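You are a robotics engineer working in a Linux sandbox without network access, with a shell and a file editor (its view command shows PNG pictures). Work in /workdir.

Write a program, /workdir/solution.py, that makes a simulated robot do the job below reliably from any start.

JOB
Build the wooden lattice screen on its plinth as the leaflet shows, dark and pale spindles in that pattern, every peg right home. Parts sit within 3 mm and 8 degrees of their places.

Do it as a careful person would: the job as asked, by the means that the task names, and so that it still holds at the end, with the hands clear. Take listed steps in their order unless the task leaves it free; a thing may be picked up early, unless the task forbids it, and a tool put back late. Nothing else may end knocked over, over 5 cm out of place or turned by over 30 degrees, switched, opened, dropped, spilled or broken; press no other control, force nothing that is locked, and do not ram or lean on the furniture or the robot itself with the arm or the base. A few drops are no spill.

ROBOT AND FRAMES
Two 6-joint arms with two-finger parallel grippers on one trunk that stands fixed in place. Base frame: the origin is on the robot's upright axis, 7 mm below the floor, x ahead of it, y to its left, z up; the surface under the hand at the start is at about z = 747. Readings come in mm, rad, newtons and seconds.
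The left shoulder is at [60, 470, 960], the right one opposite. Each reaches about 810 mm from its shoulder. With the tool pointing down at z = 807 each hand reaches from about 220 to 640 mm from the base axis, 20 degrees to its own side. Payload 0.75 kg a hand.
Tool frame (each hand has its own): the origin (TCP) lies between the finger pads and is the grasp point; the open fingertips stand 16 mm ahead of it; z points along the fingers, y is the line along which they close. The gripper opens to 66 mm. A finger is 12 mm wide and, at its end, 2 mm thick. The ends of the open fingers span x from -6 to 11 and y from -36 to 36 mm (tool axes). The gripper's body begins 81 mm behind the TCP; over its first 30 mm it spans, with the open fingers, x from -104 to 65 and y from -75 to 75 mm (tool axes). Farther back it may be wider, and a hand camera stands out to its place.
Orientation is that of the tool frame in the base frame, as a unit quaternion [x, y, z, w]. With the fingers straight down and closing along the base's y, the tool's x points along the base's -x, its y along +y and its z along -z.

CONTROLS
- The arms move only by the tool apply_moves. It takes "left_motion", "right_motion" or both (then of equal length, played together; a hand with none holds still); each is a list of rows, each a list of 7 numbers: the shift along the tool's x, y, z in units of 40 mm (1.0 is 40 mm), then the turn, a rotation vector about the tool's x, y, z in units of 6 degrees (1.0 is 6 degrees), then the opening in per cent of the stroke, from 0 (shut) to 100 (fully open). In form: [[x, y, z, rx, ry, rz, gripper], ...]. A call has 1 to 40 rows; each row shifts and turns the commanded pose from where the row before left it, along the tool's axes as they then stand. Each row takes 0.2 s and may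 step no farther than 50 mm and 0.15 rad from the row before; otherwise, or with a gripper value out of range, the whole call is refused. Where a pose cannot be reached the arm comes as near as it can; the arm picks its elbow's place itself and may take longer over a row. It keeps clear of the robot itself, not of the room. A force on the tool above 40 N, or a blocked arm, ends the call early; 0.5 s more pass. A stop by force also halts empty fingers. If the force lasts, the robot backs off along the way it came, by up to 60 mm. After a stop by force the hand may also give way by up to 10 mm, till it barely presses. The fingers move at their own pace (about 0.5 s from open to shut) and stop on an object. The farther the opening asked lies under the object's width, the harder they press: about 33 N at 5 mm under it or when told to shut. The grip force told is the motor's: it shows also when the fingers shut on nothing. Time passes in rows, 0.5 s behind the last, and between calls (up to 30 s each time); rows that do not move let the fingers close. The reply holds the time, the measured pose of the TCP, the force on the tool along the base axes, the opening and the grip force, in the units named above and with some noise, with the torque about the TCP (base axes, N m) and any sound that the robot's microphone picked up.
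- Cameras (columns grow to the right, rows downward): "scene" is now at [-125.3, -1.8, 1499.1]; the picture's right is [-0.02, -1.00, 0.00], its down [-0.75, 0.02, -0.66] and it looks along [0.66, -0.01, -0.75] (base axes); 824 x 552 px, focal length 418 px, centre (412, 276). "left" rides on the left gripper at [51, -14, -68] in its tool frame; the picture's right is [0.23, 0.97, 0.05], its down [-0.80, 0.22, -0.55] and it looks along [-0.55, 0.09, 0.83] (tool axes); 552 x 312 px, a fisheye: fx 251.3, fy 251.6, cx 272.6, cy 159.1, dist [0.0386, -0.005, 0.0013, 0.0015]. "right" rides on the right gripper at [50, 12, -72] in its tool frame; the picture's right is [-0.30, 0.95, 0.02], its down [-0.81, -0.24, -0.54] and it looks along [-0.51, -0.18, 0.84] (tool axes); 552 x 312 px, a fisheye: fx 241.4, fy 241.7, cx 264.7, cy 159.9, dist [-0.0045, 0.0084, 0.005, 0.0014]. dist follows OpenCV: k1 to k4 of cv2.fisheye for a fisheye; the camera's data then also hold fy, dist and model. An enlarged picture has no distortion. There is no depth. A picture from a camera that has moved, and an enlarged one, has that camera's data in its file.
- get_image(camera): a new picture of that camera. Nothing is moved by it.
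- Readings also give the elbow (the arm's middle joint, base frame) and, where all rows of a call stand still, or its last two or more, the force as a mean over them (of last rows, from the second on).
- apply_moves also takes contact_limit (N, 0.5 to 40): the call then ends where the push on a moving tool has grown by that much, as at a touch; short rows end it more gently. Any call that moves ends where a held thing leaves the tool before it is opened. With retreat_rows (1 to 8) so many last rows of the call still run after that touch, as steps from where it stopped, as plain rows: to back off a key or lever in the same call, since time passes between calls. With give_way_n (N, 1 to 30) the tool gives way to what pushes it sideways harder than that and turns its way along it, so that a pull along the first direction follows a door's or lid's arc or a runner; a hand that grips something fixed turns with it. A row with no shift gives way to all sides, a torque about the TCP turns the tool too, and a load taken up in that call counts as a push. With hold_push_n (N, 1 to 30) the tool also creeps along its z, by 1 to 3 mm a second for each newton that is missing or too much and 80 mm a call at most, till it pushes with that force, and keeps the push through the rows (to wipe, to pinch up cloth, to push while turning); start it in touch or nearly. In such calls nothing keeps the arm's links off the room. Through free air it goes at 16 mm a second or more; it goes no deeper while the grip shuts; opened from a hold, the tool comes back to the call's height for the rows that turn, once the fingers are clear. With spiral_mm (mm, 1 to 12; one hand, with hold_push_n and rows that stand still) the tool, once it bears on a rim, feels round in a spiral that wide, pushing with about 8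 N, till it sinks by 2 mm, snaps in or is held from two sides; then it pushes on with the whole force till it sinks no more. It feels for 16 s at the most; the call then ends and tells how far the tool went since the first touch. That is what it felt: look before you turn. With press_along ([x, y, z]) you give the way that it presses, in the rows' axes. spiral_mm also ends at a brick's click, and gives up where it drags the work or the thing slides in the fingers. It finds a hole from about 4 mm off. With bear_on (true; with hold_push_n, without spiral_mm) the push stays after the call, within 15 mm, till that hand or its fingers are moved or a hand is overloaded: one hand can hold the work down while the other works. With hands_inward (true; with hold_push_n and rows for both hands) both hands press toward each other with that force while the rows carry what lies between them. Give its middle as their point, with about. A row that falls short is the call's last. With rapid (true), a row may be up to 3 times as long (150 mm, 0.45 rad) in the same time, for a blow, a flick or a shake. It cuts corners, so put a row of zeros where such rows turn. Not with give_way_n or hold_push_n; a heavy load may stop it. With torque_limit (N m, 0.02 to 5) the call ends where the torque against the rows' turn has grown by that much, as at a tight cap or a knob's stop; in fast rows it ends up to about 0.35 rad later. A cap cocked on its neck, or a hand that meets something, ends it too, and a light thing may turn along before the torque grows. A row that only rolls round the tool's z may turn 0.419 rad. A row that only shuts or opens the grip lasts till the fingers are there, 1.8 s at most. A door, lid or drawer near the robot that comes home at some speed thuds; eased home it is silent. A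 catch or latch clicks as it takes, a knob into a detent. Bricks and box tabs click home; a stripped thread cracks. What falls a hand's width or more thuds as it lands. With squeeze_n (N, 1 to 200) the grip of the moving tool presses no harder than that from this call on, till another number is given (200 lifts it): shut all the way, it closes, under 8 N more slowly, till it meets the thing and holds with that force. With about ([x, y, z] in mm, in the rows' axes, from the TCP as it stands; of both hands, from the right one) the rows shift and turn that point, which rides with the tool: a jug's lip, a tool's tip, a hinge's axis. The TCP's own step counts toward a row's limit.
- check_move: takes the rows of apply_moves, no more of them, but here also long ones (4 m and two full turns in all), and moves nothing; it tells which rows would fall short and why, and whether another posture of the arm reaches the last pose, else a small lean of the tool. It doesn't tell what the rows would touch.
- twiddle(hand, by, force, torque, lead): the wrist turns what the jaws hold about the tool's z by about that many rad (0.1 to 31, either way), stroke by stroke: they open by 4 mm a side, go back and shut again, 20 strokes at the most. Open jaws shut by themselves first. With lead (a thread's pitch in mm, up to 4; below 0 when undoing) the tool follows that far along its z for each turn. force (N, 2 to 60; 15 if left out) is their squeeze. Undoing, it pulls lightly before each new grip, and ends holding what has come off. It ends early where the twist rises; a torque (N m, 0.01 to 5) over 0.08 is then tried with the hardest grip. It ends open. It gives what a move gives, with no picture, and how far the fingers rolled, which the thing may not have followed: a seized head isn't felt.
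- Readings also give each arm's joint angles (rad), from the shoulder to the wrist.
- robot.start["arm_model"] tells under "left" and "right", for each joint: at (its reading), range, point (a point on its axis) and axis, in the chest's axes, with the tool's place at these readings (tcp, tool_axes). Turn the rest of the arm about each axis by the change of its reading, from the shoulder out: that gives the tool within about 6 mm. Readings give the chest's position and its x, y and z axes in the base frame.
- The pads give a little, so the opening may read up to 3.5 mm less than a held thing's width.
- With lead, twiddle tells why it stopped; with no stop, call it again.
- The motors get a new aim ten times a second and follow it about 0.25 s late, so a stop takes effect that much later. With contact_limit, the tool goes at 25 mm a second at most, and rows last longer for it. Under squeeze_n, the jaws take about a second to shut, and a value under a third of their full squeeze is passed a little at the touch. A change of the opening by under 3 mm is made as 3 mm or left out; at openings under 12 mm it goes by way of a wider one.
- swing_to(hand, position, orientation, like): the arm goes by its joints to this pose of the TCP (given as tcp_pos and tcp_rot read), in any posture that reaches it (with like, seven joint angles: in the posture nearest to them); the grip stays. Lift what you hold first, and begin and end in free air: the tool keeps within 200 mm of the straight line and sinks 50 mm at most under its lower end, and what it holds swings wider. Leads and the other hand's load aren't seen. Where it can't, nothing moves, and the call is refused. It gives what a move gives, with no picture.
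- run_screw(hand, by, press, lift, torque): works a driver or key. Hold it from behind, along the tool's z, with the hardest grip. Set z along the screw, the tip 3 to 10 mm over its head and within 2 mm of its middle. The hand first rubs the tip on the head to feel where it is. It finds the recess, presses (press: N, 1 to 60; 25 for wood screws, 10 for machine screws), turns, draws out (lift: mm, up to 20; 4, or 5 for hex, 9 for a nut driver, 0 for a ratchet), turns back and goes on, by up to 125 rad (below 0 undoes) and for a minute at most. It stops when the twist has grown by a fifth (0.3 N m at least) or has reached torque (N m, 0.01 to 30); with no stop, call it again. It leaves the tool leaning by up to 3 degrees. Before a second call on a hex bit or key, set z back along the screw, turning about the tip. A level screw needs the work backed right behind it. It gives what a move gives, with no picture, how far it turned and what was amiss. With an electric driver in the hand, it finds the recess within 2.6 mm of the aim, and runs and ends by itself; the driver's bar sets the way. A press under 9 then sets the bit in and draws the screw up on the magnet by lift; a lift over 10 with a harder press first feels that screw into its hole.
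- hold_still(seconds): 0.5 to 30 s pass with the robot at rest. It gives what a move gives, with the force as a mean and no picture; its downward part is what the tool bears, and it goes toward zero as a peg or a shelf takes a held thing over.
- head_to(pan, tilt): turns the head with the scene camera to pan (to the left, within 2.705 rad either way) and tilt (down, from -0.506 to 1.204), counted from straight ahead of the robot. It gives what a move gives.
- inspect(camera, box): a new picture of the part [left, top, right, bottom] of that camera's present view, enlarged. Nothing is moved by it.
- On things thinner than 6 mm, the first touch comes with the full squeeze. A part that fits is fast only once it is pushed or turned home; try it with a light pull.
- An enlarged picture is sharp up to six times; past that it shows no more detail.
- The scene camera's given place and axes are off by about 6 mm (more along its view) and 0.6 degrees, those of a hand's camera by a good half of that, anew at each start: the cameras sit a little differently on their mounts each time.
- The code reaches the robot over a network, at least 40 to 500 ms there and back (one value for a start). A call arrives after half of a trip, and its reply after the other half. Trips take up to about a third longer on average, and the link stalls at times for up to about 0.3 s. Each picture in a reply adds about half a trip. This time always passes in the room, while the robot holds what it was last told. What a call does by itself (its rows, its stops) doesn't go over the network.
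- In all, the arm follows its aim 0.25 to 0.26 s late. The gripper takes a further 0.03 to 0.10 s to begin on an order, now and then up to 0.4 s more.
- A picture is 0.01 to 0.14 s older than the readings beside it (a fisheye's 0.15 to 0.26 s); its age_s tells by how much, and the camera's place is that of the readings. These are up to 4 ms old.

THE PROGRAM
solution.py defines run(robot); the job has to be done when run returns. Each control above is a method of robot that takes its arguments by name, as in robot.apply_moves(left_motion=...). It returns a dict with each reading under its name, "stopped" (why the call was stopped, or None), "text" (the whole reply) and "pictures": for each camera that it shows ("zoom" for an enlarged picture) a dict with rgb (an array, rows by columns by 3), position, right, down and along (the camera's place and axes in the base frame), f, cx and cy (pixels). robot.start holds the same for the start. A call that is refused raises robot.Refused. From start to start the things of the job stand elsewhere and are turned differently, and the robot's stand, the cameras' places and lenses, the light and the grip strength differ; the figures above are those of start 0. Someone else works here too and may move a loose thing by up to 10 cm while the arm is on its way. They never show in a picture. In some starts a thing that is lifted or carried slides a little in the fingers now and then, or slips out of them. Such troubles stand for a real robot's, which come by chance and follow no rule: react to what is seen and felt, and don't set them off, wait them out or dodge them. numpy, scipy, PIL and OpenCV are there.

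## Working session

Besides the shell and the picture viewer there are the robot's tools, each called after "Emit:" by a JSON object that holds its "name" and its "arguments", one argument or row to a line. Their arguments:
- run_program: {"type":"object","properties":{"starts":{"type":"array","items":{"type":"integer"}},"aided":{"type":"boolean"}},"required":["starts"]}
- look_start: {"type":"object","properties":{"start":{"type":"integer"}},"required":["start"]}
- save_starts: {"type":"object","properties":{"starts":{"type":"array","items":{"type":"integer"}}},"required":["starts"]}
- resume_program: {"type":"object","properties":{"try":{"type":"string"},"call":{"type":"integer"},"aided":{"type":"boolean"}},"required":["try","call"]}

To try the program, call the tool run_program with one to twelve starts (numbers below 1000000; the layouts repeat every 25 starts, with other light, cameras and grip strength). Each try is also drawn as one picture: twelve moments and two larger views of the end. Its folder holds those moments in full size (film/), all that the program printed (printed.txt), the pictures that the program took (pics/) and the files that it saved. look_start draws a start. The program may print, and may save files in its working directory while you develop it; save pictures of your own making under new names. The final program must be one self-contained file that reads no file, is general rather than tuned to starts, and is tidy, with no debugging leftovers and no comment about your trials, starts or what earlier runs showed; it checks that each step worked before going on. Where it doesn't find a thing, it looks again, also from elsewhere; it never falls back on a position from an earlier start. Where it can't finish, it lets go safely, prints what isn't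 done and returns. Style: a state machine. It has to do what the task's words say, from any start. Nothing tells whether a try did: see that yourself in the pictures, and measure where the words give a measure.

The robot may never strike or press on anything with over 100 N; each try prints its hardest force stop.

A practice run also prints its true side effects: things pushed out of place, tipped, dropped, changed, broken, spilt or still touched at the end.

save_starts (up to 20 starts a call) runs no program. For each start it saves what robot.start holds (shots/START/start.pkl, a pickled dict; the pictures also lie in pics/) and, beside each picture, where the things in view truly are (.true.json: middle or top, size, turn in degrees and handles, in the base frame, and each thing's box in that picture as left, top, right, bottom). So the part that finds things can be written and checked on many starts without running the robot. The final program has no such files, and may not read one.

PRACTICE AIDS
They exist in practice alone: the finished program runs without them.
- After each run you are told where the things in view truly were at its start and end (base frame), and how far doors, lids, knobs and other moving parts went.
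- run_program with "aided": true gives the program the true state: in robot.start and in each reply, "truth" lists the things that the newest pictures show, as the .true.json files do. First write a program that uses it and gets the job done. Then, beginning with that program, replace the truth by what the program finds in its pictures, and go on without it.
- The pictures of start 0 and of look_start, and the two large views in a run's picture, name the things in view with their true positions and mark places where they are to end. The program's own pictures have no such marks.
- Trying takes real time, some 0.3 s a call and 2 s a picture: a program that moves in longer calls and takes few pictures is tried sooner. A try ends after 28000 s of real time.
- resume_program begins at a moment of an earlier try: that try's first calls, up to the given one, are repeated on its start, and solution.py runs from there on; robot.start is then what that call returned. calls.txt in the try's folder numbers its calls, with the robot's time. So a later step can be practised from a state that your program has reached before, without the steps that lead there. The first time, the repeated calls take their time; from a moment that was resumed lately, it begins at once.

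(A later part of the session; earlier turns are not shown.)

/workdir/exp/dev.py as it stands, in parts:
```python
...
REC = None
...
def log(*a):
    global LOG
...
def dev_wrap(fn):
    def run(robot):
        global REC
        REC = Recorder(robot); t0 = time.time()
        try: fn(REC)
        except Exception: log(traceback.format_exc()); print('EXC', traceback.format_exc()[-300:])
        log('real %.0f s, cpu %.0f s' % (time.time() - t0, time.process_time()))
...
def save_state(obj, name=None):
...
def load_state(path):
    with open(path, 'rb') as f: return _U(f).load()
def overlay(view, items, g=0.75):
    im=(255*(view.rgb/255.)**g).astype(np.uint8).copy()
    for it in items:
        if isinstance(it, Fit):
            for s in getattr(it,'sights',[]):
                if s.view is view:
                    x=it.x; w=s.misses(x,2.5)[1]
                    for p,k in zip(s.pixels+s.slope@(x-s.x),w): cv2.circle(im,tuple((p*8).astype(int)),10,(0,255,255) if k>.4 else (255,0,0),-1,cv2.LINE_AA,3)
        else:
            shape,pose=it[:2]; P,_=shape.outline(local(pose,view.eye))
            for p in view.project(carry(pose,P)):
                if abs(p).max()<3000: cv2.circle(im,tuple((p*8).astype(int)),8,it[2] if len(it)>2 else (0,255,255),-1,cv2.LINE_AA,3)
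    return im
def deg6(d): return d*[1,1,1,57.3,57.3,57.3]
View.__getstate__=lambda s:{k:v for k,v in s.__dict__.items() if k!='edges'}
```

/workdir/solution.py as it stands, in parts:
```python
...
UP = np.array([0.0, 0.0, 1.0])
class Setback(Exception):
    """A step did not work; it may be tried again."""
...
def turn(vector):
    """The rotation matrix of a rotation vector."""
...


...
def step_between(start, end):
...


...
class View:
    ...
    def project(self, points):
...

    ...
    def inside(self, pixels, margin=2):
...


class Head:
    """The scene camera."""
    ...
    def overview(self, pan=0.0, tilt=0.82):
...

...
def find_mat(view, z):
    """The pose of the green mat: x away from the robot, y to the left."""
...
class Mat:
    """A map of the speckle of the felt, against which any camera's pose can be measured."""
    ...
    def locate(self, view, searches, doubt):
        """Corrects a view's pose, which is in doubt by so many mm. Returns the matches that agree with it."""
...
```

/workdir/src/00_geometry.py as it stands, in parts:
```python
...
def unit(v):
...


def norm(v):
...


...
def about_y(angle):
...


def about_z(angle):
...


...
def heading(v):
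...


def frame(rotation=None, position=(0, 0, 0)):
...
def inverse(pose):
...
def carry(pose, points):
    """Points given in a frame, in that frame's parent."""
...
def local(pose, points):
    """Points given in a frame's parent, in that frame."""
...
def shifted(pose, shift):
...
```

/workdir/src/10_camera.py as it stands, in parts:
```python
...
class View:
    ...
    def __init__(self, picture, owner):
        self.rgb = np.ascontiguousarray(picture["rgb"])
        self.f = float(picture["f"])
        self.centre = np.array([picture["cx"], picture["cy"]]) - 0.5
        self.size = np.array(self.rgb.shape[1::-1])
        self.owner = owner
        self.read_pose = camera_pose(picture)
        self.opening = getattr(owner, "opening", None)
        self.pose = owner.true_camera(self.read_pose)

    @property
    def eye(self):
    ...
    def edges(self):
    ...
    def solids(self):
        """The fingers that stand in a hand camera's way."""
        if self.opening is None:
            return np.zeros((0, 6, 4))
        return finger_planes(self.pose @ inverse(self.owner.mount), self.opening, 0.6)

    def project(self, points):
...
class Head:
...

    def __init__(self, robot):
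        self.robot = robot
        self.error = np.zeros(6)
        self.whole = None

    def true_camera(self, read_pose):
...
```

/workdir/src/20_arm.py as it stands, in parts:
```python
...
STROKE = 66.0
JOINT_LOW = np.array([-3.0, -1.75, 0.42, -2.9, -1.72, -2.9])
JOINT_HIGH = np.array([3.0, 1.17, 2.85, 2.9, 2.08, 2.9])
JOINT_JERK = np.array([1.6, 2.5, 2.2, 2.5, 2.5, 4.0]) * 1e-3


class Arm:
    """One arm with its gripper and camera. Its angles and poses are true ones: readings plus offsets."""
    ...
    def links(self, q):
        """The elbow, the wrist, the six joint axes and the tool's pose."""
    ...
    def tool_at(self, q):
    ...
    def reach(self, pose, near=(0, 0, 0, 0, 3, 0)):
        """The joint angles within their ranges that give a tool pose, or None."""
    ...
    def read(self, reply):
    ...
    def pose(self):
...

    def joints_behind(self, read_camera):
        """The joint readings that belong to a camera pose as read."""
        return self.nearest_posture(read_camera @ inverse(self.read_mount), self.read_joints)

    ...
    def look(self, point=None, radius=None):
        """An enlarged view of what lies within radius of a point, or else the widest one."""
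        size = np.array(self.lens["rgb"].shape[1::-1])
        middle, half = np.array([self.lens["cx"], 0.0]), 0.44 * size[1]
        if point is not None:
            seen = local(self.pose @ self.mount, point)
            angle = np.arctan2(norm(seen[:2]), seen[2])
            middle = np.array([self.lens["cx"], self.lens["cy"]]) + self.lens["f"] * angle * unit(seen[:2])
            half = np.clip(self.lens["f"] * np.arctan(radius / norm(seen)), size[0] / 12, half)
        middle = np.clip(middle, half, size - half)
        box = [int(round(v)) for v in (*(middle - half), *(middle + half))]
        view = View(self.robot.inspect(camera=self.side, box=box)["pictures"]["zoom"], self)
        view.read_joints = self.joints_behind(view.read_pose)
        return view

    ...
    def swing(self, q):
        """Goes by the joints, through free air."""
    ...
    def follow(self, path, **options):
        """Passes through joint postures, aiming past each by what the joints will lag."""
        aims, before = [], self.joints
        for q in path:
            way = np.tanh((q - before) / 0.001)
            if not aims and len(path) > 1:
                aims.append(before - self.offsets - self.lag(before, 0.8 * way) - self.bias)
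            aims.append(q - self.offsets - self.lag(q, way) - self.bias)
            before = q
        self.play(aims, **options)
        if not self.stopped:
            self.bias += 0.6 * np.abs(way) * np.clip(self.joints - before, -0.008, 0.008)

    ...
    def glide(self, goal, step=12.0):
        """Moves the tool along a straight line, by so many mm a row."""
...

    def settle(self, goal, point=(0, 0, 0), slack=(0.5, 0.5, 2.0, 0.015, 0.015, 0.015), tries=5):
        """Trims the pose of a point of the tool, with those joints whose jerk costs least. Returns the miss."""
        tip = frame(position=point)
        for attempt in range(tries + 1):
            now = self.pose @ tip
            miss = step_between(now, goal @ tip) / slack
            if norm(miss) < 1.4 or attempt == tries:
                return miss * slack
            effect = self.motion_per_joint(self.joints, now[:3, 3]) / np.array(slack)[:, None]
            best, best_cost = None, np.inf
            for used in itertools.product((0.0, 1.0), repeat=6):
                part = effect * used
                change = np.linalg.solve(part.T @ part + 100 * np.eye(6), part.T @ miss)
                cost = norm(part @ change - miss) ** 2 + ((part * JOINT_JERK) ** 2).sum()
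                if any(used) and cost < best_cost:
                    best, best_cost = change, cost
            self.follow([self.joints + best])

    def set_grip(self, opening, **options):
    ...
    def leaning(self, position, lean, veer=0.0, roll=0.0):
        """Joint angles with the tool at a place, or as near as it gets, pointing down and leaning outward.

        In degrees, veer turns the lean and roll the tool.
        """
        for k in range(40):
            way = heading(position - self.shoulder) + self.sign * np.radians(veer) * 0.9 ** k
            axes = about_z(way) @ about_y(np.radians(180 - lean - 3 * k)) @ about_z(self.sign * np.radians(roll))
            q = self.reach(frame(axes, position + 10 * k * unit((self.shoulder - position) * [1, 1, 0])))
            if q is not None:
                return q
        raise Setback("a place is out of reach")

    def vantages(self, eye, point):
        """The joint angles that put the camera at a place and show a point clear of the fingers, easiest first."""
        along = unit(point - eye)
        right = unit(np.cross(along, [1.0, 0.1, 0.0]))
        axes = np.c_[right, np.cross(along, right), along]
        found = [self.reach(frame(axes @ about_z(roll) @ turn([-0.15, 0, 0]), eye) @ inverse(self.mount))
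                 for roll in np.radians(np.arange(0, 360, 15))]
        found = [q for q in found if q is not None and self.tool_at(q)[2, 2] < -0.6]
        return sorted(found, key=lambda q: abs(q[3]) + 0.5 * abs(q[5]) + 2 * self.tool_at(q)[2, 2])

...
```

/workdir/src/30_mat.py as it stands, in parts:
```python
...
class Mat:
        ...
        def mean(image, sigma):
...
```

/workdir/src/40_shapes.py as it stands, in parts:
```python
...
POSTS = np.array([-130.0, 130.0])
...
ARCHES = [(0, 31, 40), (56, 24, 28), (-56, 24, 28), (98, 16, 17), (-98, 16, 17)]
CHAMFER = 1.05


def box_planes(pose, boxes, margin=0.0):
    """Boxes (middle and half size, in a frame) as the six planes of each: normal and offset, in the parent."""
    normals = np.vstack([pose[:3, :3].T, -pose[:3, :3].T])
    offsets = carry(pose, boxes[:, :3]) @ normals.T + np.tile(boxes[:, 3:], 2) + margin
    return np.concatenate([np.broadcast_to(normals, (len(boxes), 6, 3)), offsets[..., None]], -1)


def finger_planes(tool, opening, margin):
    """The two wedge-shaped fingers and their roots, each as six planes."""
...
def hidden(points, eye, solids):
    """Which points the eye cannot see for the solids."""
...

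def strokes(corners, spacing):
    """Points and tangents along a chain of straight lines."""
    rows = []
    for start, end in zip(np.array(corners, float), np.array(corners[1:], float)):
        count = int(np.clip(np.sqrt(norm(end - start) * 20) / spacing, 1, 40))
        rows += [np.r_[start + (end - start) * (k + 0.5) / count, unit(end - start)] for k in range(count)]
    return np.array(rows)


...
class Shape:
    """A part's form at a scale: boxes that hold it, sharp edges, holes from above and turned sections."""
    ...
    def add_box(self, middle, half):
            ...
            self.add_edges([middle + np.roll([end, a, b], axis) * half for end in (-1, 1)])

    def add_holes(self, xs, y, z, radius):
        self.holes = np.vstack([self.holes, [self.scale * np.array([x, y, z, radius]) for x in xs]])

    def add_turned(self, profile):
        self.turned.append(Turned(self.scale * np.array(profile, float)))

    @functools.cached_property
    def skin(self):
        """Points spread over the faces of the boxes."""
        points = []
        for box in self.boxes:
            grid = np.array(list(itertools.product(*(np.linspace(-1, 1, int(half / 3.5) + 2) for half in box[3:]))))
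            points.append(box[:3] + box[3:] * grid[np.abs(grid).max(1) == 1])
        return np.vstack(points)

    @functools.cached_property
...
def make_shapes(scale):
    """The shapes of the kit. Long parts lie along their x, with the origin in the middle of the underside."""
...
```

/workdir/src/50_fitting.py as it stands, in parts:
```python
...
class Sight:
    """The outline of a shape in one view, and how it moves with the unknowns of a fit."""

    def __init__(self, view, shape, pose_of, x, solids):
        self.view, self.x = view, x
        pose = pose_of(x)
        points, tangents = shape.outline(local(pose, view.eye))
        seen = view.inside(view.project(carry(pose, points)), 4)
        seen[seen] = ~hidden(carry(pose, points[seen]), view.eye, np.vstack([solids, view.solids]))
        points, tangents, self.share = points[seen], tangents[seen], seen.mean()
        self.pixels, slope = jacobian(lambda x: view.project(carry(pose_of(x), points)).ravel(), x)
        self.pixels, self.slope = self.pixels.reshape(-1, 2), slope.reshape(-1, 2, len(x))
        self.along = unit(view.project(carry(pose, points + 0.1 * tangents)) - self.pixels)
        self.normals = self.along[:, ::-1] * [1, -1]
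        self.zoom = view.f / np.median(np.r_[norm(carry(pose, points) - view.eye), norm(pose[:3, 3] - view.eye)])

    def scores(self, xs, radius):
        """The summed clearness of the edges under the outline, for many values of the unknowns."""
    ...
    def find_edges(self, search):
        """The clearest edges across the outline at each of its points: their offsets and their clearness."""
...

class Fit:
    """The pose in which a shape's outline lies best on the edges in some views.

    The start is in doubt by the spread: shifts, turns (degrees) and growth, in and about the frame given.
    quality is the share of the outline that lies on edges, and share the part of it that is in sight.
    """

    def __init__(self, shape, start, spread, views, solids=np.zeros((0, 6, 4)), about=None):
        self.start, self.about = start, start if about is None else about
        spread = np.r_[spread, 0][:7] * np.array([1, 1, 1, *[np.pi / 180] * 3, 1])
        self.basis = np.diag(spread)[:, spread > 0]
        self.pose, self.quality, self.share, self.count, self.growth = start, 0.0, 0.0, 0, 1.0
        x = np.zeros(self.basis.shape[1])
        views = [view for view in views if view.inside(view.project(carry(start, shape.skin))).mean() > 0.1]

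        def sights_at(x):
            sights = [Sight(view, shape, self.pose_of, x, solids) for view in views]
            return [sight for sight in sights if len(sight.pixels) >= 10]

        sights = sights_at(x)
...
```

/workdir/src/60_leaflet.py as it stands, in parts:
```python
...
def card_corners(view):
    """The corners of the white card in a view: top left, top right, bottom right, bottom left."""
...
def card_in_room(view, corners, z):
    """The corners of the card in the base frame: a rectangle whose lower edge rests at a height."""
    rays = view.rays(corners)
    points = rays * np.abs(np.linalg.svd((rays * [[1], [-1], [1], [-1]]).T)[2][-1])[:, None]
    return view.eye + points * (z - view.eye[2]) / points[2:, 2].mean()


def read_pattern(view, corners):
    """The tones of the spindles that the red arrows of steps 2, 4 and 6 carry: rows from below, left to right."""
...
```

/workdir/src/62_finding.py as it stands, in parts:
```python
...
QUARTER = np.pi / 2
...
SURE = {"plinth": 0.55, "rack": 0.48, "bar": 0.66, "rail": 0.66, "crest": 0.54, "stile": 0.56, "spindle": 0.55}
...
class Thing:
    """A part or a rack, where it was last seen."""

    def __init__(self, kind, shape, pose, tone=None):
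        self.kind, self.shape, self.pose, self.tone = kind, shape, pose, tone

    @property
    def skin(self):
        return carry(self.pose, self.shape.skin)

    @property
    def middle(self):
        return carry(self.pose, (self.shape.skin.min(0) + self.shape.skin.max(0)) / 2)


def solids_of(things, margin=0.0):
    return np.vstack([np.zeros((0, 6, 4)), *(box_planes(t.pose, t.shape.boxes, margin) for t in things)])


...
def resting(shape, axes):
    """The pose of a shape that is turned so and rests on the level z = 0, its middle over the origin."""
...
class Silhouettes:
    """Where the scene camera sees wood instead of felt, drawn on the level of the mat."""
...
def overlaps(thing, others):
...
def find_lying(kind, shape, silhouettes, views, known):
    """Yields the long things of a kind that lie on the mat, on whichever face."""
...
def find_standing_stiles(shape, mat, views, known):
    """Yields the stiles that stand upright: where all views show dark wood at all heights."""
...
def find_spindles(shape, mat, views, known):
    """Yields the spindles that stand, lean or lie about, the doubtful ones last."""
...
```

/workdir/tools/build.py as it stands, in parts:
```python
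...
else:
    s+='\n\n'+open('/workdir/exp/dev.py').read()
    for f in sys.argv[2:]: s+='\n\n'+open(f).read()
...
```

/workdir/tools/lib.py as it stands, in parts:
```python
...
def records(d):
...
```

View /workdir/start0/pics/000_scene.png

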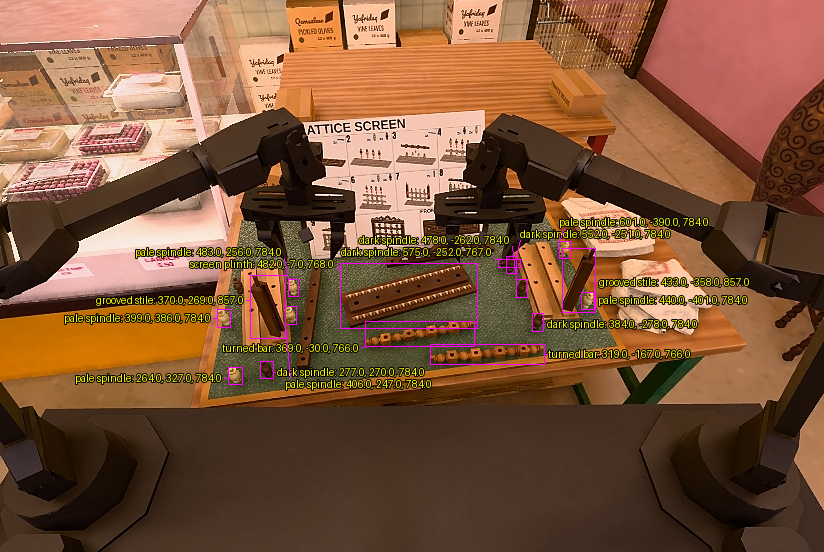

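```bash
cd /workdir && cp -r src src_v1 && python3 - <<'EOF'
import re
def sub(f,a,b,n=1):
    s=open(f).read(); assert a in s,(f,a); open(f,'w').write(s.replace(a,b,n))
# views carry the solids that block them
sub('src/10_camera.py','''        self.opening = getattr(owner, "opening", None)
        self.pose = owner.true_camera(self.read_pose)
''','''        self.pose = owner.true_camera(self.read_pose)
        self.blinds = carry_planes(inverse(self.pose), owner.blinds)
''')
sub('src/10_camera.py','''        """The fingers that stand in a hand camera's way."""
        if self.opening is None:
            return np.zeros((0, 6, 4))
        return finger_planes(self.pose @ inverse(self.owner.mount), self.opening, 0.6)
''','''        """The parts of the robot that stand in the camera's way."""
        return carry_planes(self.pose, self.blinds)
''')
sub('src/10_camera.py','''    def __init__(self, robot):
        self.robot = robot
        self.error = np.zeros(6)
        self.whole = None
''','''    def __init__(self, robot, arms):
        self.robot, self.arms = robot, arms
        self.error = np.zeros(6)
        self.whole = None

    @property
    def blinds(self):
        return np.vstack([arm.solids for arm in self.arms])
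''')
sub('src/20_arm.py','JOINT_LOW = np.array([-3.0, -1.75, 0.42, -2.9, -1.72, -2.9])','JOINT_LOW = np.array([-3.0, -1.75, 0.62, -2.95, -1.72, -2.95])')
sub('src/20_arm.py','JOINT_HIGH = np.array([3.0, 1.17, 2.85, 2.9, 2.08, 2.9])','JOINT_HIGH = np.array([3.0, 1.17, 2.85, 2.95, 2.08, 2.95])')
sub('src/20_arm.py','''JOINT_JERK = np.array([1.6, 2.5, 2.2, 2.5, 2.5, 4.0]) * 1e-3
''','''JOINT_JERK = np.array([1.2, 2.0, 2.0, 0.7, 0.7, 1.0]) * 1e-3
GRIPPER_BOXES = np.array([(0, 0, -85, 20, 76, 15), (-5, 0, -107, 33, 20, 28), (-76, 0, -116, 39, 21, 24),
                          (52, 0, -80, 13, 26, 12), (0, 0, -178, 36, 36, 43)], float)
''')
sub('src/20_arm.py','''    def joints_behind(self''','''    @property
    def blinds(self):
        return finger_planes(self.pose, self.opening, 0.6)

    @property
    def solids(self):
        elbow, wrist, axes, tool = self.links(self.joints)
        limbs = [box_planes(frame(np.c_[np.cross(axes[1], unit(end - start)), axes[1], unit(end - start)], start),
                            np.array([(0, 0, 150, 30, 34, 175)])) for start, end in ((self.shoulder, elbow), (elbow, wrist))]
        return np.vstack([finger_planes(tool, self.opening, 1.5), box_planes(tool, GRIPPER_BOXES, 2), *limbs])

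    def joints_behind(self''')
sub('src/40_shapes.py','''def box_planes(pose''','''def carry_planes(pose, planes):
    """Planes (normal and offset) given in a frame, in that frame's parent."""
    normals = planes[..., :3] @ pose[:3, :3].T
    return np.concatenate([normals, planes[..., 3:] + normals @ pose[:3, 3:]], -1)


def box_planes(pose''')
sub('src/40_shapes.py','''def strokes(corners''','''def box_points(boxes, spacing):
    """Points spread over the faces of boxes."""
    points = []
    for box in boxes:
        steps = (np.linspace(-1, 1, int(2 * half / spacing) + 2) for half in box[3:])
        grid = np.array(list(itertools.product(*steps)))
        points.append(box[:3] + box[3:] * grid[np.abs(grid).max(1) == 1])
    return np.vstack(points)


def strokes(corners''')
s=open('src/40_shapes.py').read()
a=s.index('        """Points spread over the faces of the boxes."""'); b=s.index('    @functools.cached_property\n    def aspects')
open('src/40_shapes.py','w').write(s[:a]+'        return box_points(self.boxes, 7)\n\n'+s[b:])
EOF
cat > src/70_planning.py <<'EOF'
# ---------------------------------------------------------------- planning

FAR = 40.0
JOINT_SPARE = np.array([0.1, 0.1, 0.18, 0.15, 0.15, 0.15])
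HALF_TURNS = [np.diag(signs) for signs in ((1.0, 1, 1, 1), (-1.0, -1, 1, 1), (1.0, -1, -1, 1), (-1.0, 1, -1, 1))]
TWINS = {"spindle": [frame(about_z(k * np.pi / 12)) @ flip for k in range(24) for flip in HALF_TURNS[::2]],
         "bar": HALF_TURNS, "rail": HALF_TURNS, "crest": HALF_TURNS[:2], "stile": HALF_TURNS[:1]}


@functools.lru_cache(maxsize=None)
def gripper_balls(opening):
    """Balls (middle and radius) that cover the gripper, in the tool frame."""
    balls = [(*point, 9.0) for point in box_points(GRIPPER_BOXES[:4] - [0, 0, 0, 5, 5, 5], 18)]
    for back in (1, 5, 10, 16, 23, 31, 40, 50, 61, 73):
        radius = 1 + 0.155 * back
        for x, side in itertools.product(np.linspace(-1.5 - 0.3 * back, 8 + 0.08 * back, 4), (-1, 1)):
            balls.append((x, side * (opening / 2 + 0.1 * back + radius), 17 - back, radius))
    return np.array(balls + [(0, 0, -160, 44), (0, 0, -200, 48)])


def arm_balls(arm, q, tool_balls):
    """Balls that cover the forearm and what rides with the tool, in the base frame."""
    elbow, wrist, _, tool = arm.links(q)
    return np.vstack([np.c_[carry(tool, tool_balls[:, :3]), tool_balls[:, 3]],
                      np.c_[np.linspace(wrist, elbow, 8), np.full(8, 42)]])


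class Obstacles:
    """Things as boxes, rounded for spindles, that an arm keeps clear of."""

    def __init__(self, things):
        self.axes = np.float32([thing.pose[:3, :3] for thing in things for _ in thing.shape.boxes])
        self.middles = np.float32(np.vstack([carry(thing.pose, thing.shape.boxes[:, :3]) for thing in things]))
        self.halves = np.float32(np.vstack([thing.shape.boxes[:, 3:] for thing in things]))
        round_ones = np.float32([thing.kind == "spindle" for thing in things for _ in thing.shape.boxes])
        self.rounding = 0.75 * round_ones * self.halves.min(1)

    def distances(self, points, which):
        rounding = self.rounding[which, None]
        inner = self.axes[which].transpose(0, 2, 1) @ (np.float32(points).T - self.middles[which, :, None])
        outside = np.maximum(np.abs(inner) - (self.halves[which] - rounding)[..., None], 0)
        return np.sqrt((outside ** 2).sum(1)) - rounding

    def clearance(self, balls):
        middle = balls[:, :3].mean(0, keepdims=True)
        near = self.distances(middle, slice(None))[:, 0] < norm(balls[:, :3] - middle).max() + FAR
        return (self.distances(balls[:, :3], near) - balls[:, 3]).min(initial=FAR)


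class Hold:
    """A way to hold a part. The tool leans (degrees) from the part's -z, in a plane turned about z by yaw."""

    def __init__(self, shape, point, width, depth, lean, yaw=0.0, cost=0.0):
        axes = about_z(yaw) @ about_y(np.radians(180 - lean))
        self.tool = frame(axes, shape.scale * np.array(point)) @ frame(position=(-3, 0, -depth))
        self.width, self.cost = shape.scale * width, cost


def holds_for(kind, shape):
    """The ways in which a kind of part may be held."""
    leans = (0, 12, 22, 30, 36, 42, -15, -30)
    if kind == "spindle":
        return [Hold(shape, (0, 0, 0), 20.8, 10, lean, cost=((abs(lean) - 35) / 40) ** 2 + 0.5 * (lean < 0))
                for lean in (0, 12, 24, 33, 40, 46, 52, 60, 70, 85, -15, -30, -45, -60, -80)]
    if kind == "bar":
        return [Hold(shape, (x, 0, 10), 20, 11, lean, cost=(x / 60) ** 2 + (lean / 60) ** 2)
                for x in COLUMNS for lean in leans]
    if kind == "rail":
        return [Hold(shape, (x, 0, 10), 24, 11, lean, cost=(x / 50) ** 2 + (lean / 60) ** 2)
                for x in range(-80, 81, 20) for lean in leans]
    if kind == "crest":
        return [Hold(shape, (x, 0, z), 14, 10, lean, cost=(x / 50) ** 2 + (lean / 60) ** 2)
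                for x, z in ((0, 34), (-12, 30), (12, 30), (-54, 26), (54, 26)) for lean in leans]
    return [Hold(shape, (0, 0, z), 24, 10, lean, QUARTER * k, ((z - 110) / 60) ** 2 + ((lean - 60) / 70) ** 2 + k % 2)
            for z in (105, 142) for k in range(4) for lean in (0, 20, 35, 50, 62, 75, 90, -20, -45, -70)
            if k % 2 == 0 or abs(lean) >= 45]


class Stance:
    """An arm at a part, with the fingers open round it, and the posture over it from which it comes."""

    def __init__(self, arm, thing, hold, twin, near=(0, 0, 0, 0, 3, 0)):
        self.arm, self.thing, self.hold = arm, thing, hold
        self.relative = twin @ hold.tool
        self.tool = thing.pose @ self.relative
        self.cost, self.opening = np.inf, hold.width + 14
        self.joints = arm.reach(self.tool, near) if self.tool[2, 2] < 0.15 and abs(self.tool[2, 1]) < 0.6 else None
        if self.joints is None:
            return
        self.rise = unit(UP - self.tool[2, 1] * self.tool[:3, 1])
        self.height = max(thing.skin[:, 2].max() - self.tool[2, 3] + 36, 55)
        self.hover = arm.reach(self.raised(self.height), self.joints)
        if self.hover is not None and np.abs(self.hover - self.joints).max() < 0.7:
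            self.cost = max(awkwardness(self.joints), awkwardness(self.hover)) + 3 * self.tool[2, 1] ** 2

    def raised(self, height):
        return shifted(self.tool, height * self.rise)

    def crowding(self, obstacles):
        """Chooses how far the fingers open. Returns the cost of what little room is left."""
        options = []
        for play, cost in ((14, 0.0), (8, 1.2)):
            balls = arm_balls(self.arm, self.joints, gripper_balls(round(self.hold.width + play)))
            room = FAR
            for height in np.linspace(0, self.height, 5):
                if room > 2:
                    room = min(room, obstacles.clearance(balls + np.r_[height * self.rise, 0]))
            options.append((cost + 3 * np.exp((2 - room) / 4) if room > 2 else np.inf, play))
            if options[0][0] < 1.2:
                break
        self.opening = self.hold.width + min(options)[1]
        body = gripper_balls(60)
        own = Obstacles([self.thing]).clearance(np.c_[carry(self.tool, body[:, :3]), body[:, 3]])
        return min(options)[0] + (2 * np.exp((2 - own) / 4) if own > 2 else np.inf)


def awkwardness(q):
    """The cost of a posture: the elbow should be bent, and the wrist bent and not wound up."""
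    if (q < JOINT_LOW + JOINT_SPARE).any() or (q > JOINT_HIGH - JOINT_SPARE).any():
        return np.inf
    return (max(1.3 - q[2], 0) / 0.35) ** 2 + (max(0.45 - abs(q[4]), 0) / 0.17) ** 2 + 0.08 * (q[3] ** 2 + q[5] ** 2)


def best_stance(arm, thing, hold, obstacles, limit=np.inf):
    """The cheapest stance at a part with a hold, or None if none is cheaper than the limit."""
    best = None
    for stance in sorted((Stance(arm, thing, hold, twin) for twin in TWINS[thing.kind]), key=lambda s: s.cost):
        if stance.cost >= limit:
            break
        stance.cost += stance.crowding(obstacles)
        if stance.cost < limit:
            best, limit = stance, stance.cost
    return best


class Transfer:
    """The cheapest way for an arm to bring one of some parts to one of some goals, if it costs under the limit."""

    def __init__(self, arms, parts, goals, things, limit=14.0):
        self.cost, self.take, self.give = limit, None, None
        around = {thing: Obstacles([other for other in things if other is not thing and other is not thing.stands_for])
                  for thing in parts + goals}

        def cheapest(arm, choices, hold, limit):
            best = None
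            for thing in choices:
                if norm(thing.middle - arm.shoulder) < 840:
                    best = best_stance(arm, thing, hold, around[thing], best.cost if best else limit) or best
            return best

        for hold in sorted(holds_for(parts[0].kind, parts[0].shape), key=lambda hold: hold.cost):
            for arm in arms:
                give = cheapest(arm, goals, hold, self.cost - hold.cost)
                take = give and cheapest(arm, parts, hold, self.cost - hold.cost - give.cost)
                if take:
                    self.cost, self.take, self.give = hold.cost + take.cost + give.cost, take, give


def route(arm, goal, obstacles, tool_balls):
    """Postures by which an arm swings to a goal, raised at the shoulder as far as the obstacles demand."""
    ends = (arm.joints, goal)
    places = [arm_balls(arm, q, tool_balls) for q in ends]
    rooms = [obstacles.clearance(balls) for balls in places]

    def raised(end, steps):
        return ends[end] - steps * np.array([0, 0.09, 0, 0, 0, 0])

    @functools.lru_cache(maxsize=None)
    def lack(first, second):
        start, end = raised(*first), raised(*second)
        length = np.abs(end - start) @ [600, 600, 450, 200, 200, 120]
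        worst = 0.0
        for q in np.linspace(start, end, int(length / 35) + 2):
            balls = arm_balls(arm, q, tool_balls)
            wanted = min(28, *(room - 3 + 0.1 * norm(balls - place).mean() for room, place in zip(rooms, places)))
            worst = max(worst, wanted - obstacles.clearance(balls))
            if worst > 25:
                break
        return worst

    best, best_cost = None, np.inf
    for up, down in sorted(itertools.product((0, 1, 2, 3, 5, 7, 9), repeat=2), key=sum):
        cost = up + down + (up > 0) + (down > 0)
        for leg in (((0, 0), (0, up)), ((1, down), (1, 0)), ((0, up), (1, down))):
            cost += 2 * lack(*leg) if cost < best_cost else 0
        if cost < best_cost:
            best, best_cost = [raised(0, up)] * (up > 0) + [raised(1, down)] * (down > 0) + [goal], cost
    log("route", len(best), best_cost)
    return best
EOF
python3 - <<'EOF'
f='/workdir/src/62_finding.py'
s=open(f).read()
s=s.replace('''    """A part or a rack, where it was last seen."""

    def __init__(self, kind, shape, pose, tone=None):
        self.kind, self.shape, self.pose, self.tone = kind, shape, pose, tone
''','''    """A thing where it was last seen, or a part where it is to go."""

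    def __init__(self, kind, shape, pose, tone=None, stands_for=None):
        self.kind, self.shape, self.pose, self.tone, self.stands_for = kind, shape, pose, tone, stands_for
''')
open(f,'w').write(s)
EOF
cat > tools/d1.py <<'EOF'
exec(open('/workdir/tools/lib.py').read())
Thing.stands_for=None
def slab(pose,middle,half):
    sh=Shape(1.0); sh.add_box(middle,half); return Thing('fixture',sh,pose)
for st in sys.argv[1:]:
    d='016_start'+st
    head,arms,mat,mosaic,V,leaf=load_state('runs/%s/survey2.pkl'%d); K=load_state('runs/%s/things2.pkl'%d)
    s=K[0].shape.scale; sh=make_shapes(s); P=K[0].pose
    if P[1,0]>0: P=P@HALF_TURNS[1]
    c=card_in_room(leaf[0],card_corners(leaf[0]),mat.z)
    ax=unit(c[1]-c[0]); up=unit(c[0]-c[3]); up=unit(up-ax*(ax@up))
    fix=[slab(mat.pose,(0,0,-55),(900,1200,50)),slab(frame(np.c_[ax,up,np.cross(ax,up)],c.mean(0)),(0,0,-10),(norm(c[1]-c[0])/2+10,norm(c[0]-c[3])/2+10,20)),slab(frame(),(-20,0,740),(200,600,100))]
    slots=[]
    for r,pat in enumerate(('dppd','pddp','dppd')):
        for k in (0,3,1,2): slots.append(Thing('spindle',sh['spindle'],P@frame(None,s*np.array([COLUMNS[k],0,44+60*r])),{'d':'dark','p':'pale'}[pat[k]]))
        if r<2: slots.append(Thing('bar',sh['bar'],P@frame(None,s*np.array([0,0,64+60*r]))))
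    slots+=[Thing('stile',sh['stile'],P@frame(about_z(np.pi*(x>0)),s*np.array([x,0,24]))) for x in POSTS]
    slots+=[Thing(k,sh[k],P@frame(None,s*np.array([0,0,z]))) for k,z in (('rail',184),('crest',202))]
    done=[]; t0=time.time(); out=[]
    for g in slots:
        parts=[t for t in K if t.kind==g.kind and t.tone==g.tone]
        if not parts: out.append('%s:none'%g.kind); done.append(g); continue
        T=Transfer(arms,parts,[g],K+done+fix)
        if T.take is None:
            out.append('%s:XXX'%g.kind[:2]); K.remove(parts[0])
        else:
            h=T.take.hold; out.append('%s:%s%.1f(%d%s)'%(g.kind[:2],T.take.arm.side[0],T.cost,round(np.degrees(np.arccos(-h.tool[2,2]))*np.sign(-h.tool[2,0])),'' if g.kind=='spindle' else ',%d'%carry(h.tool,[3,0,10])[2 if g.kind=='stile' else 0])); K.remove(T.take.thing)
        done.append(g)
    print(st,*out,'%.0fs'%(time.time()-t0))
EOF
(python3 tools/d1.py 0 1 3 4 5 7 > tmp/o1.txt 2>&1 &  python3 tools/d1.py 9 11 12 14 17 20 > tmp/o2.txt 2>&1; wait); cat tmp/o1.txt tmp/o2.txt
```

```text
0 sp:l1.1(24) sp:r0.8(24) sp:l0.9(33) sp:r0.9(33) ba:l1.9(30,-25) sp:l0.7(24) sp:r1.1(46) sp:r0.9(40) sp:r1.0(33) ba:l2.4(36,-25) sp:l0.9(40) sp:r3.2(70) sp:l1.0(40) sp:l4.3(-45) st:l0.9(35,134) st:r1.9(75,134) ra:l3.1(30,-38) cr:XXX 6s
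1 sp:l0.8(40) sp:r0.8(24) sp:r1.2(46) sp:l1.8(52) ba:r2.4(22,-25) sp:l1.1(40) sp:l2.8(52) sp:r1.1(40) sp:l1.9(46) ba:r2.9(30,-26) sp:r2.8(52) sp:r2.5(-45) sp:l4.3(70) sp:XXX st:l1.7(75,139) st:r1.2(35,139) ra:XXX cr:r1.7(42,-11) 7s
3 sp:r1.0(40) sp:r0.9(12) sp:r0.9(33) sp:r1.1(24) ba:r1.9(22,-25) sp:l1.5(60) sp:XXX sp:r1.0(33) sp:r1.0(33) ba:r2.3(30,-26) sp:l1.3(52) sp:XXX sp:XXX sp:XXX st:l2.7(90,139) st:r1.2(35,139) ra:XXX cr:r1.8(42,-11) 5s
4 sp:l0.9(33) sp:r1.1(24) sp:l0.9(40) sp:r0.9(46) ba:r2.8(36,-24) sp:l0.8(46) sp:l1.5(46) sp:l1.2(40) sp:r1.1(46) ba:r3.5(42,-24) sp:r3.5(60) sp:r1.3(40) sp:r2.8(52) sp:XXX st:XXX st:l3.0(75,131) ra:XXX cr:r3.0(42,-50) 6s
5 sp:l0.9(12) sp:r0.9(33) sp:l0.8(24) sp:r1.1(46) ba:l1.9(30,-26) sp:l0.8(33) sp:l1.4(52) sp:r1.6(40) sp:r2.5(70) ba:l2.3(30,-26) sp:l2.2(60) sp:r5.4(85) sp:l1.9(52) sp:r5.1(85) st:l0.9(35,139) st:r1.4(75,103) ra:l2.9(36,-20) cr:XXX 7s
7 sp:l1.0(33) sp:r0.7(12) sp:r0.8(40) sp:r1.0(24) ba:r1.8(22,-25) sp:l0.7(40) sp:l0.9(52) sp:l1.1(46) sp:l1.3(52) ba:r2.0(30,-25) sp:r2.4(60) sp:r4.0(60) sp:l1.1(52) sp:r1.9(52) st:l3.2(62,137) st:r2.3(50,137) ra:XXX cr:r1.2(42,-11) 6s
9 sp:r0.9(33) sp:r0.9(12) sp:r0.7(24) sp:r0.9(12) ba:r1.4(12,-25) sp:l2.6(60) sp:XXX sp:r1.1(24) sp:r1.1(24) bar:none sp:r2.1(46) sp:XXX sp:XXX sp:XXX st:r3.8(75,138) st:r2.0(90,138) ra:XXX cr:r1.0(42,0) 7s
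11 sp:l0.8(33) sp:r1.2(40) sp:l1.2(40) sp:r1.6(52) ba:l3.8(36,-25) sp:l0.8(40) sp:r1.0(40) sp:l2.3(52) sp:r2.2(60) ba:l4.8(42,-25) sp:XXX sp:XXX sp:l1.9(52) sp:l5.9(52) st:l1.0(35,99) st:r2.3(50,134) ra:l5.0(42,-57) cr:XXX 5s
12 sp:r1.0(12) sp:r1.0(12) sp:r1.2(-30) sp:r2.1(52) ba:r1.2(0,-24) sp:l2.7(60) sp:r3.5(52) sp:r1.1(24) sp:r2.3(46) bar:none sp:l3.8(60) sp:r4.9(85) sp:XXX sp:XXX st:l2.4(90,133) st:r1.1(20,133) ra:XXX cr:r0.4(12,-11) 11s
14 sp:l0.6(33) sp:r1.0(24) sp:r1.3(33) sp:l2.0(52) ba:r3.0(22,-24) sp:l0.9(33) sp:l2.4(52) sp:r1.1(46) sp:l2.5(52) bar:none sp:r6.3(85) sp:XXX sp:l2.4(52) sp:r3.5(-80) st:l1.1(62,131) st:r0.8(35,131) ra:l5.7(42,-56) cr:r2.6(42,-11) 8s
17 sp:l0.6(24) sp:l1.9(46) sp:l1.0(24) sp:l1.4(52) ba:l2.1(30,-25) sp:l1.1(24) sp:r3.8(60) sp:XXX sp:XXX ba:l2.4(30,-25) sp:XXX sp:r6.5(70) sp:l5.1(85) sp:XXX st:l1.2(35,136) st:r2.7(90,136) ra:l3.7(42,-58) cr:XXX 5s
20 sp:r0.9(12) sp:r1.0(12) sp:r0.9(12) sp:r1.2(-30) ba:r1.1(0,-24) sp:l2.6(60) sp:XXX sp:r1.0(12) sp:r1.1(12) ba:r1.2(0,-24) sp:l4.5(60) sp:XXX sp:XXX sp:XXX st:r3.8(35,135) st:XXX ra:XXX cr:r0.8(-15,11) 10s
```

```bash
cd /workdir && cat > tools/d2.py <<'EOF'
exec(open('/workdir/tools/lib.py').read())
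for d in sorted(glob.glob('runs/016*')):
    K=load_state(d+'/things2.pkl'); head,arms,mat,mosaic,V,leaf=load_state(d+'/survey2.pkl')
    o=[]
    for t in K:
        if t.kind=='stile':
            r=min((r for r in K if r.kind=='rack'),key=lambda r:norm(r.middle-t.middle)); o.append(np.round(local(r.pose,t.pose[:3,3])/t.shape.scale,1))
    print(d[14:],*o,[(t.kind[:2],*np.round(local(mat.pose,t.middle)[:2]).astype(int).tolist(),int(np.degrees(heading(t.pose[:3,0])))) for t in K if t.kind in('rail','crest','plinth')], np.round(mat.pose[:3,3]))
EOF
python3 tools/d2.py; grep -n "stopped\|STOPPED" runs/01[0-6]*/out.txt | head -5; python3 - <<'EOF'
exec(open('/workdir/tools/lib.py').read())
R=records('016_start0')
for r in R[1:16]: print(r[0],r[1],r[3].get('clock') if isinstance(r[3],dict) else r[3])
EOF
```

```text
0 [100.1  27.1  17.2] [100.2  26.8  17.2] [('pl', -64, 0, 109), ('ra', -88, 222, -177), ('cr', 48, -96, 101)] [547.   6. 758.]
1 [99.8 27.5 16.7] [99.6 27.  17.4] [('pl', -33, 12, 70), ('ra', -79, 208, -9), ('cr', -88, -219, -4)] [550. -43. 742.]
11 [100.1  27.3  16.7] [100.   27.1  16.7] [('pl', -44, 7, 101), ('ra', -75, 220, 20), ('cr', -79, -228, -171)] [609.  21. 748.]
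12 [100.3  27.   17.2] [99.7 27.  17.4] [('pl', -71, -5, 72), ('ra', -92, 219, 163), ('cr', -102, -234, 166)] [ 541. -205.  758.]
14 [100.3  27.2  17.4] [117.1   0.   17.2] [('pl', -49, 19, 87), ('ra', -64, 204, -2), ('cr', -79, -208, -9)] [546. -54. 756.]
17 [100.3  27.1  17.3] [100.   26.9  17.5] [('pl', -25, 22, 109), ('ra', -95, 215, 1), ('cr', -83, -199, -179)] [602.  91. 742.]
20 [100.1  27.   17.3] [100.6  27.1  17. ] [('pl', -37, -6, 84), ('ra', -100, 206, 163), ('cr', -98, -223, 1)] [ 523. -203.  754.]
3 [100.   26.9  17.5] [100.1  27.   17. ] [('pl', -41, -17, 82), ('ra', -83, 192, -2), ('cr', -95, -201, 164)] [ 586. -103.  742.]
4 [100.6  27.   16.7] [100.1  27.   17.1] [('pl', -33, -11, 71), ('ra', -76, 219, 4), ('cr', -89, -195, 0)] [560.  31. 739.]
5 [100.1  26.9  17.2] [100.1  27.1  17. ] [('pl', -36, 5, 104), ('ra', -83, 214, -177), ('cr', -93, -198, 19)] [528.  25. 756.]
7 [105.9  -0.8  16.9] [100.4  27.   17.3] [('pl', -56, 0, 70), ('ra', -79, 208, -6), ('cr', -78, -207, -6)] [542. -27. 740.]
9 [100.2  27.1  17.4] [100.   26.9  17.1] [('pl', -4, -28, 79), ('ra', -89, 216, 170), ('cr', -85, -208, 169)] [ 522. -118.  751.]
runs/016_start12/out.txt:10:[47 65s] STOPPED stopped (left hand): the force on the tool passed its limit at 42 N (the readings are from after the stop); the commanded pose is now the measured one
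runs/016_start12/out.txt:12:[47 65s] TEXT stopped (left hand): the force on the tool passed its limit at 42 N (the readings are from after the stop); the commanded pose is now the measured one
runs/016_start17/out.txt:19:[77 98s] STOPPED stopped (right hand): the force on the tool passed its limit at 48 N (the readings are from after the stop); the commanded pose is now the measured one
runs/016_start17/out.txt:21:[77 98s] TEXT stopped (right hand): the force on the tool passed its limit at 48 N (the readings are from after the stop); the commanded pose is now the measured one
1 swing_to 1.5
2 swing_to 3.4
3 swing_to 4.9
4 swing_to 6.7
5 head_to 7.9
6 hold_still 9.0
7 get_image None
8 inspect None
9 inspect None
10 inspect None
11 inspect None
12 inspect None
13 inspect None
14 inspect None
15 inspect None
```

```bash
cd /workdir && python3 - <<'EOF'
def sub(f,a,b,n=1):
    s=open(f).read(); assert a in s,(f,a); open(f,'w').write(s.replace(a,b,n))
f='src/50_fitting.py'
s=open(f).read()
s=s[:s.index('class Fit:')]+'''class Doubt:
    """The ways in which a pose may be off: shifts, turns (degrees) and growth, in and about a frame."""

    def __init__(self, about, spread):
        spread = np.r_[spread, 0][:7] * np.array([1, 1, 1, *[np.pi / 180] * 3, 1])
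        self.about, self.back = about, inverse(about)
        self.basis = np.diag(spread)[:, spread > 0]
        self.size = self.basis.shape[1]

    def __call__(self, x):
        step = self.basis @ x
        return self.about @ frame(turn(step[3:6]) * (1 + step[6]), step[:3]) @ self.back


def sights_of(subjects, x):
    """The sights worth having of some subjects, each a view, a shape, its pose by the unknowns, and solids."""
    sights = [Sight(*subject, x) for subject in subjects]
    return [sight for sight in sights if len(sight.pixels) >= 10]


def search(subjects, x, free=1.0):
    """Tries many values of the free unknowns at random, and then others ever closer round the best of them."""
    sights, dice = sights_of(subjects, x), np.random.default_rng(0)
    if not sights:
        return x
    moves = free * np.sqrt(np.max([(sight.slope ** 2).sum(1).mean(0) for sight in sights], 0)) + 1e-6
    count = sum(len(sight.pixels) for sight in sights)
    xs = np.vstack([x, x + 1.2 * free * dice.normal(size=(2500, len(x)))])
    for radius in (13, 13, 6, 6, 3, 3)[0 if moves.max() > 20 else 2:]:
        score = sum(sight.scores(xs, radius) for sight in sights) / count
        best = xs[np.argsort(0.002 * (xs ** 2).sum(1) - score)[:30]]
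        jitter = free * np.minimum(0.5 * radius / moves, 0.5)
        xs = np.vstack([best, np.repeat(best, 25, 0) + jitter * dice.normal(size=(750, len(x)))])
    return best[0]


def refine(subjects, x):
    """Draws the outlines onto the edges near them. Returns the unknowns and the sights, each with its weights."""
    for tolerances in ((5, 4, 3, 2), (2, 1.5, 1.5, 1.5)):
        sights = sights_of(subjects, x)
        for sight in sights:
            sight.find_edges(9)
        for tolerance in tolerances:
            normal, pull = np.eye(len(x)), -x
            for sight in sights:
                miss, weight = sight.misses(x, tolerance)
                weighed = sight.rate.T * weight / (1.5 + 0.25 * sight.zoom) ** 2
                normal, pull = normal + weighed @ sight.rate, pull + weighed @ miss
            x = x + np.linalg.solve(normal, pull)
    for sight in sights:
        sight.weights = sight.misses(x, 2.5)[1]
        sight.end = x  # DEV
    return x, sights


def quality_of(sights):
    """The share of some outlines that lies on edges."""
    return np.concatenate([[0.0], *(sight.weights for sight in sights)]).mean()


class Fit:
    """The pose in which a shape's outline lies best on the edges in some views, and the share of it in sight."""

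    def __init__(self, shape, start, spread, views, solids=np.zeros((0, 6, 4)), about=None):
        doubt = Doubt(start if about is None else about, spread)
        subjects = [(view, shape, lambda x: doubt(x) @ start, solids) for view in views
                    if view.inside(view.project(carry(start, shape.skin))).mean() > 0.1]
        x, self.sights = refine(subjects, search(subjects, np.zeros(doubt.size)))
        self.pose = doubt(x) @ start
        self.growth = norm(self.pose[:3, 0])
        self.pose[:3, :3] /= self.growth
        self.quality = quality_of(self.sights)
        self.share = max((sight.share for sight in self.sights), default=0.0)


class Group:
    """Several things as one shape, in the base frame."""

    def __init__(self, things):
        self.things = things
        self.skin = np.vstack([thing.skin for thing in things])

    def outline(self, eye):
        rows = []
        for thing in self.things:
            points, tangents = thing.shape.outline(local(thing.pose, eye))
            points, tangents = carry(thing.pose, points), tangents @ thing.pose[:3, :3].T
            others = solids_of([other for other in self.things if other is not thing], -0.2)
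            rows.append(np.c_[points, tangents][~hidden(points, eye, others)])
        return np.hsplit(np.vstack(rows), 2)


class Gauging:
    """A part by a hand and the things that are to take it, as the scene camera and that hand's camera show them.

    shift is how the seat has moved, and error leads from where the arm reckons a pose to where it is.
    pose is the part's, in the arm's reckoning.
    """

    def __init__(self, scene, close, seat, mouth, part, doubt):
        shift, error = Doubt(mouth, (2, 2, 0, 0, 0, 0.7)), Doubt(mouth, (1.5, 1.5, 1.5, 0.2, 0.2, 0.2))
        group, behind, before = Group(seat), solids_of(seat, -0.2), solids_of([part], 1.5)
        subjects = [(scene, group, lambda x: shift(x[:3]), before),
                    (close, group, lambda x: inverse(error(x[3:9])) @ shift(x[:3]), before),
                    (scene, part.shape, lambda x: error(x[3:9]) @ doubt(x[9:]) @ part.pose, behind),
                    (close, part.shape, lambda x: doubt(x[9:]) @ part.pose, behind)]
        stages = np.repeat([0, 1, 2], [3, 6, doubt.size])
        x = np.zeros(len(stages))
        for stage, some in enumerate((subjects[:1], subjects[1:2], subjects[2:])):
            x = search(some, x, stages == stage)
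        x, self.sights = refine(subjects, x)
        self.shift, self.error, self.pose = shift(x[:3]), error(x[3:9]), doubt(x[9:]) @ part.pose
        self.seat_quality = quality_of([sight for sight in self.sights if sight.shape is group])
        self.quality = quality_of([sight for sight in self.sights if sight.shape is not group])
        log("  gauge", [(len(s.weights), round(float(s.weights.mean()), 2)) for s in self.sights], "shift", x[:3] * [2, 2, .7], "err", x[3:9] * np.repeat([1.5, .2], 3), "part", deg6((doubt.basis @ x[9:])[:6]))
        note_sights(self.sights)  # DEV
'''
open(f,'w').write(s)
sub(f,'''    def __init__(self, view, shape, pose_of, x, solids):
        self.view, self.x = view, x''','''    def __init__(self, view, shape, pose_of, solids, x):
        self.view, self.shape, self.x = view, shape, x''')

f='src/62_finding.py'
sub(f,'''    """A thing where it was last seen, or a part where it is to go."""

    def __init__(self, kind, shape, pose, tone=None, stands_for=None):
        self.kind, self.shape, self.pose, self.tone, self.stands_for = kind, shape, pose, tone, stands_for
''','''    """A thing, where it was last seen."""

    def __init__(self, kind, shape, pose, tone=None):
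        self.kind, self.shape, self.pose, self.tone = kind, shape, pose, tone
''')
sub(f,'''def solids_of(''','''class Place(Thing):
    """A part as it is to sit: on the plinth or a rack, which is then its base, or on the mat."""

    def __init__(self, kind, shape, pose, tone=None, base=None):
        super().__init__(kind, shape, pose, tone)
        self.base = base


def slab(pose, middle, half):
    shape = Shape(1.0)
    shape.add_box(middle, half)
    return Thing("fixture", shape, pose)


def solids_of(''')

f='src/70_planning.py'
sub(f,'''    """A way to hold a part. The tool leans (degrees) from the part's -z, in a plane turned about z by yaw."""

    def __init__(self, shape, point, width, depth, lean, yaw=0.0, cost=0.0):
        axes = about_z(yaw) @ about_y(np.radians(180 - lean))
        self.tool = frame(axes, shape.scale * np.array(point)) @ frame(position=(-3, 0, -depth))
        self.width, self.cost = shape.scale * width, cost
''','''    """A way to hold a part. The tool leans (degrees) from the part's -z, in a plane turned about z by yaw."""

    def __init__(self, shape, point, width, lean, cost, yaw=0.0):
        axes = about_z(yaw) @ about_y(np.radians(180 - lean))
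        self.tool = frame(axes, shape.scale * np.array(point)) @ inverse(PINCH)
        self.side = about_z(yaw) @ unit([-1 if lean >= 0 else 1, 0, 0.3])
        self.width, self.cost = shape.scale * width, cost
        self.name = (point, lean, round(np.degrees(yaw)))  # DEV
''')
sub(f,'FAR = 40.0\n','FAR = 40.0\nPINCH = frame(position=(3, 0, 10))\n')
sub(f,'20.8, 10, lean, cost=','20.8, lean, ')
sub(f,'20, 11, lean, cost=','20, lean, ')
sub(f,'24, 11, lean, cost=','24, lean, ')
sub(f,'14, 10, lean, cost=','14, lean, ')
sub(f,'(x, 0, 10), 20','(x, 0, 11), 20')
sub(f,'(x, 0, 10), 24','(x, 0, 11), 24')
sub(f,'24, 10, lean, QUARTER * k, ((z - 110) / 60) ** 2 + ((lean - 60) / 70) ** 2 + k % 2)','24, lean, ((z - 110) / 60) ** 2 + ((lean - 60) / 70) ** 2 + k % 2, QUARTER * k)')
sub(f,'''        self.rise = unit(UP - self.tool[2, 1] * self.tool[:3, 1])
        self.height = max(thing.skin[:, 2].max() - self.tool[2, 3] + 36, 55)
        self.hover = arm.reach(self.raised(self.height), self.joints)
        if self.hover is not None and np.abs(self.hover - self.joints).max() < 0.7:
            self.cost = max(awkwardness(self.joints), awkwardness(self.hover)) + 3 * self.tool[2, 1] ** 2

    def raised(self, height):
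        return shifted(self.tool, height * self.rise)
''','''        if thing.kind == "stile":
            self.way_out = 60 * (thing.pose @ twin)[:3, :3] @ hold.side
        else:
            self.way_out = 52 * unit(UP - self.tool[2, 1] * self.tool[:3, 1] - 0.3 * self.tool[:3, 2])
        self.hover, lifted = (arm.reach(shifted(self.tool, way), self.joints) for way in (self.way_out, 42 * UP))
        if all(q is not None and np.abs(q - self.joints).max() < 0.7 for q in (self.hover, lifted)):
            self.cost = max(map(awkwardness, (self.joints, self.hover, lifted))) + 3 * self.tool[2, 1] ** 2
''')
sub(f,'''            for height in np.linspace(0, self.height, 5):
                if room > 2:
                    room = min(room, obstacles.clearance(balls + np.r_[height * self.rise, 0]))
''','''            for share in np.linspace(0, 1, 5):
                if room > 2:
                    room = min(room, obstacles.clearance(balls + np.r_[share * self.way_out, 0]))
''')
sub(f,'''    """The cheapest way for an arm to bring one of some parts to one of some goals, if it costs under the limit."""

    def __init__(self, arms, parts, goals, things, limit=14.0):
        self.cost, self.take, self.give = limit, None, None
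        around = {thing: Obstacles([other for other in things if other is not thing and other is not thing.stands_for])
                  for thing in parts + goals}
''','''    """The cheapest way for an arm to bring one of some parts to a place, if it costs under the limit."""

    def __init__(self, arms, parts, place, things, limit):
        self.cost, self.take, self.give = limit, None, None
        around = {thing: Obstacles([other for other in things if norm(other.middle - thing.middle) > 5])
                  for thing in parts + [place]}
''')
sub(f,'cheapest(arm, goals, hold','cheapest(arm, [place], hold')
sub(f,'''def route(''','''def open_places(part, mat, arms, things, count):
    """Places where a part may be set down for a while, between the arms and clear of the things."""
    shape, places = part.shape, []
    if part.kind == "stile":
        for rack, yaw in itertools.product([t for t in things if t.kind == "rack"], np.arange(6) * np.pi / 3):
            place = Place("stile", shape, rack.pose @ frame(about_z(yaw), shape.scale * STILE_HOLE), base=rack)
            if not overlaps(place, [t for t in things if t.kind == "stile" and t is not part]):
                places.append(place)
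    yaws = [0] if part.kind == "spindle" else np.radians([90, 70, 110, 45, 135, 0])
    rests = [resting(shape, about_z(yaw) @ about_y(QUARTER * (part.kind == "stile"))) for yaw in yaws]
    spots = [mat.pose @ frame(position=(u, v, 0)) for u in range(-210, 50, 20) for v in range(-300, 301, 20)]
    spots.sort(key=lambda spot: sum(norm(spot[:3, 3] - arm.shoulder) ** 4 for arm in arms))
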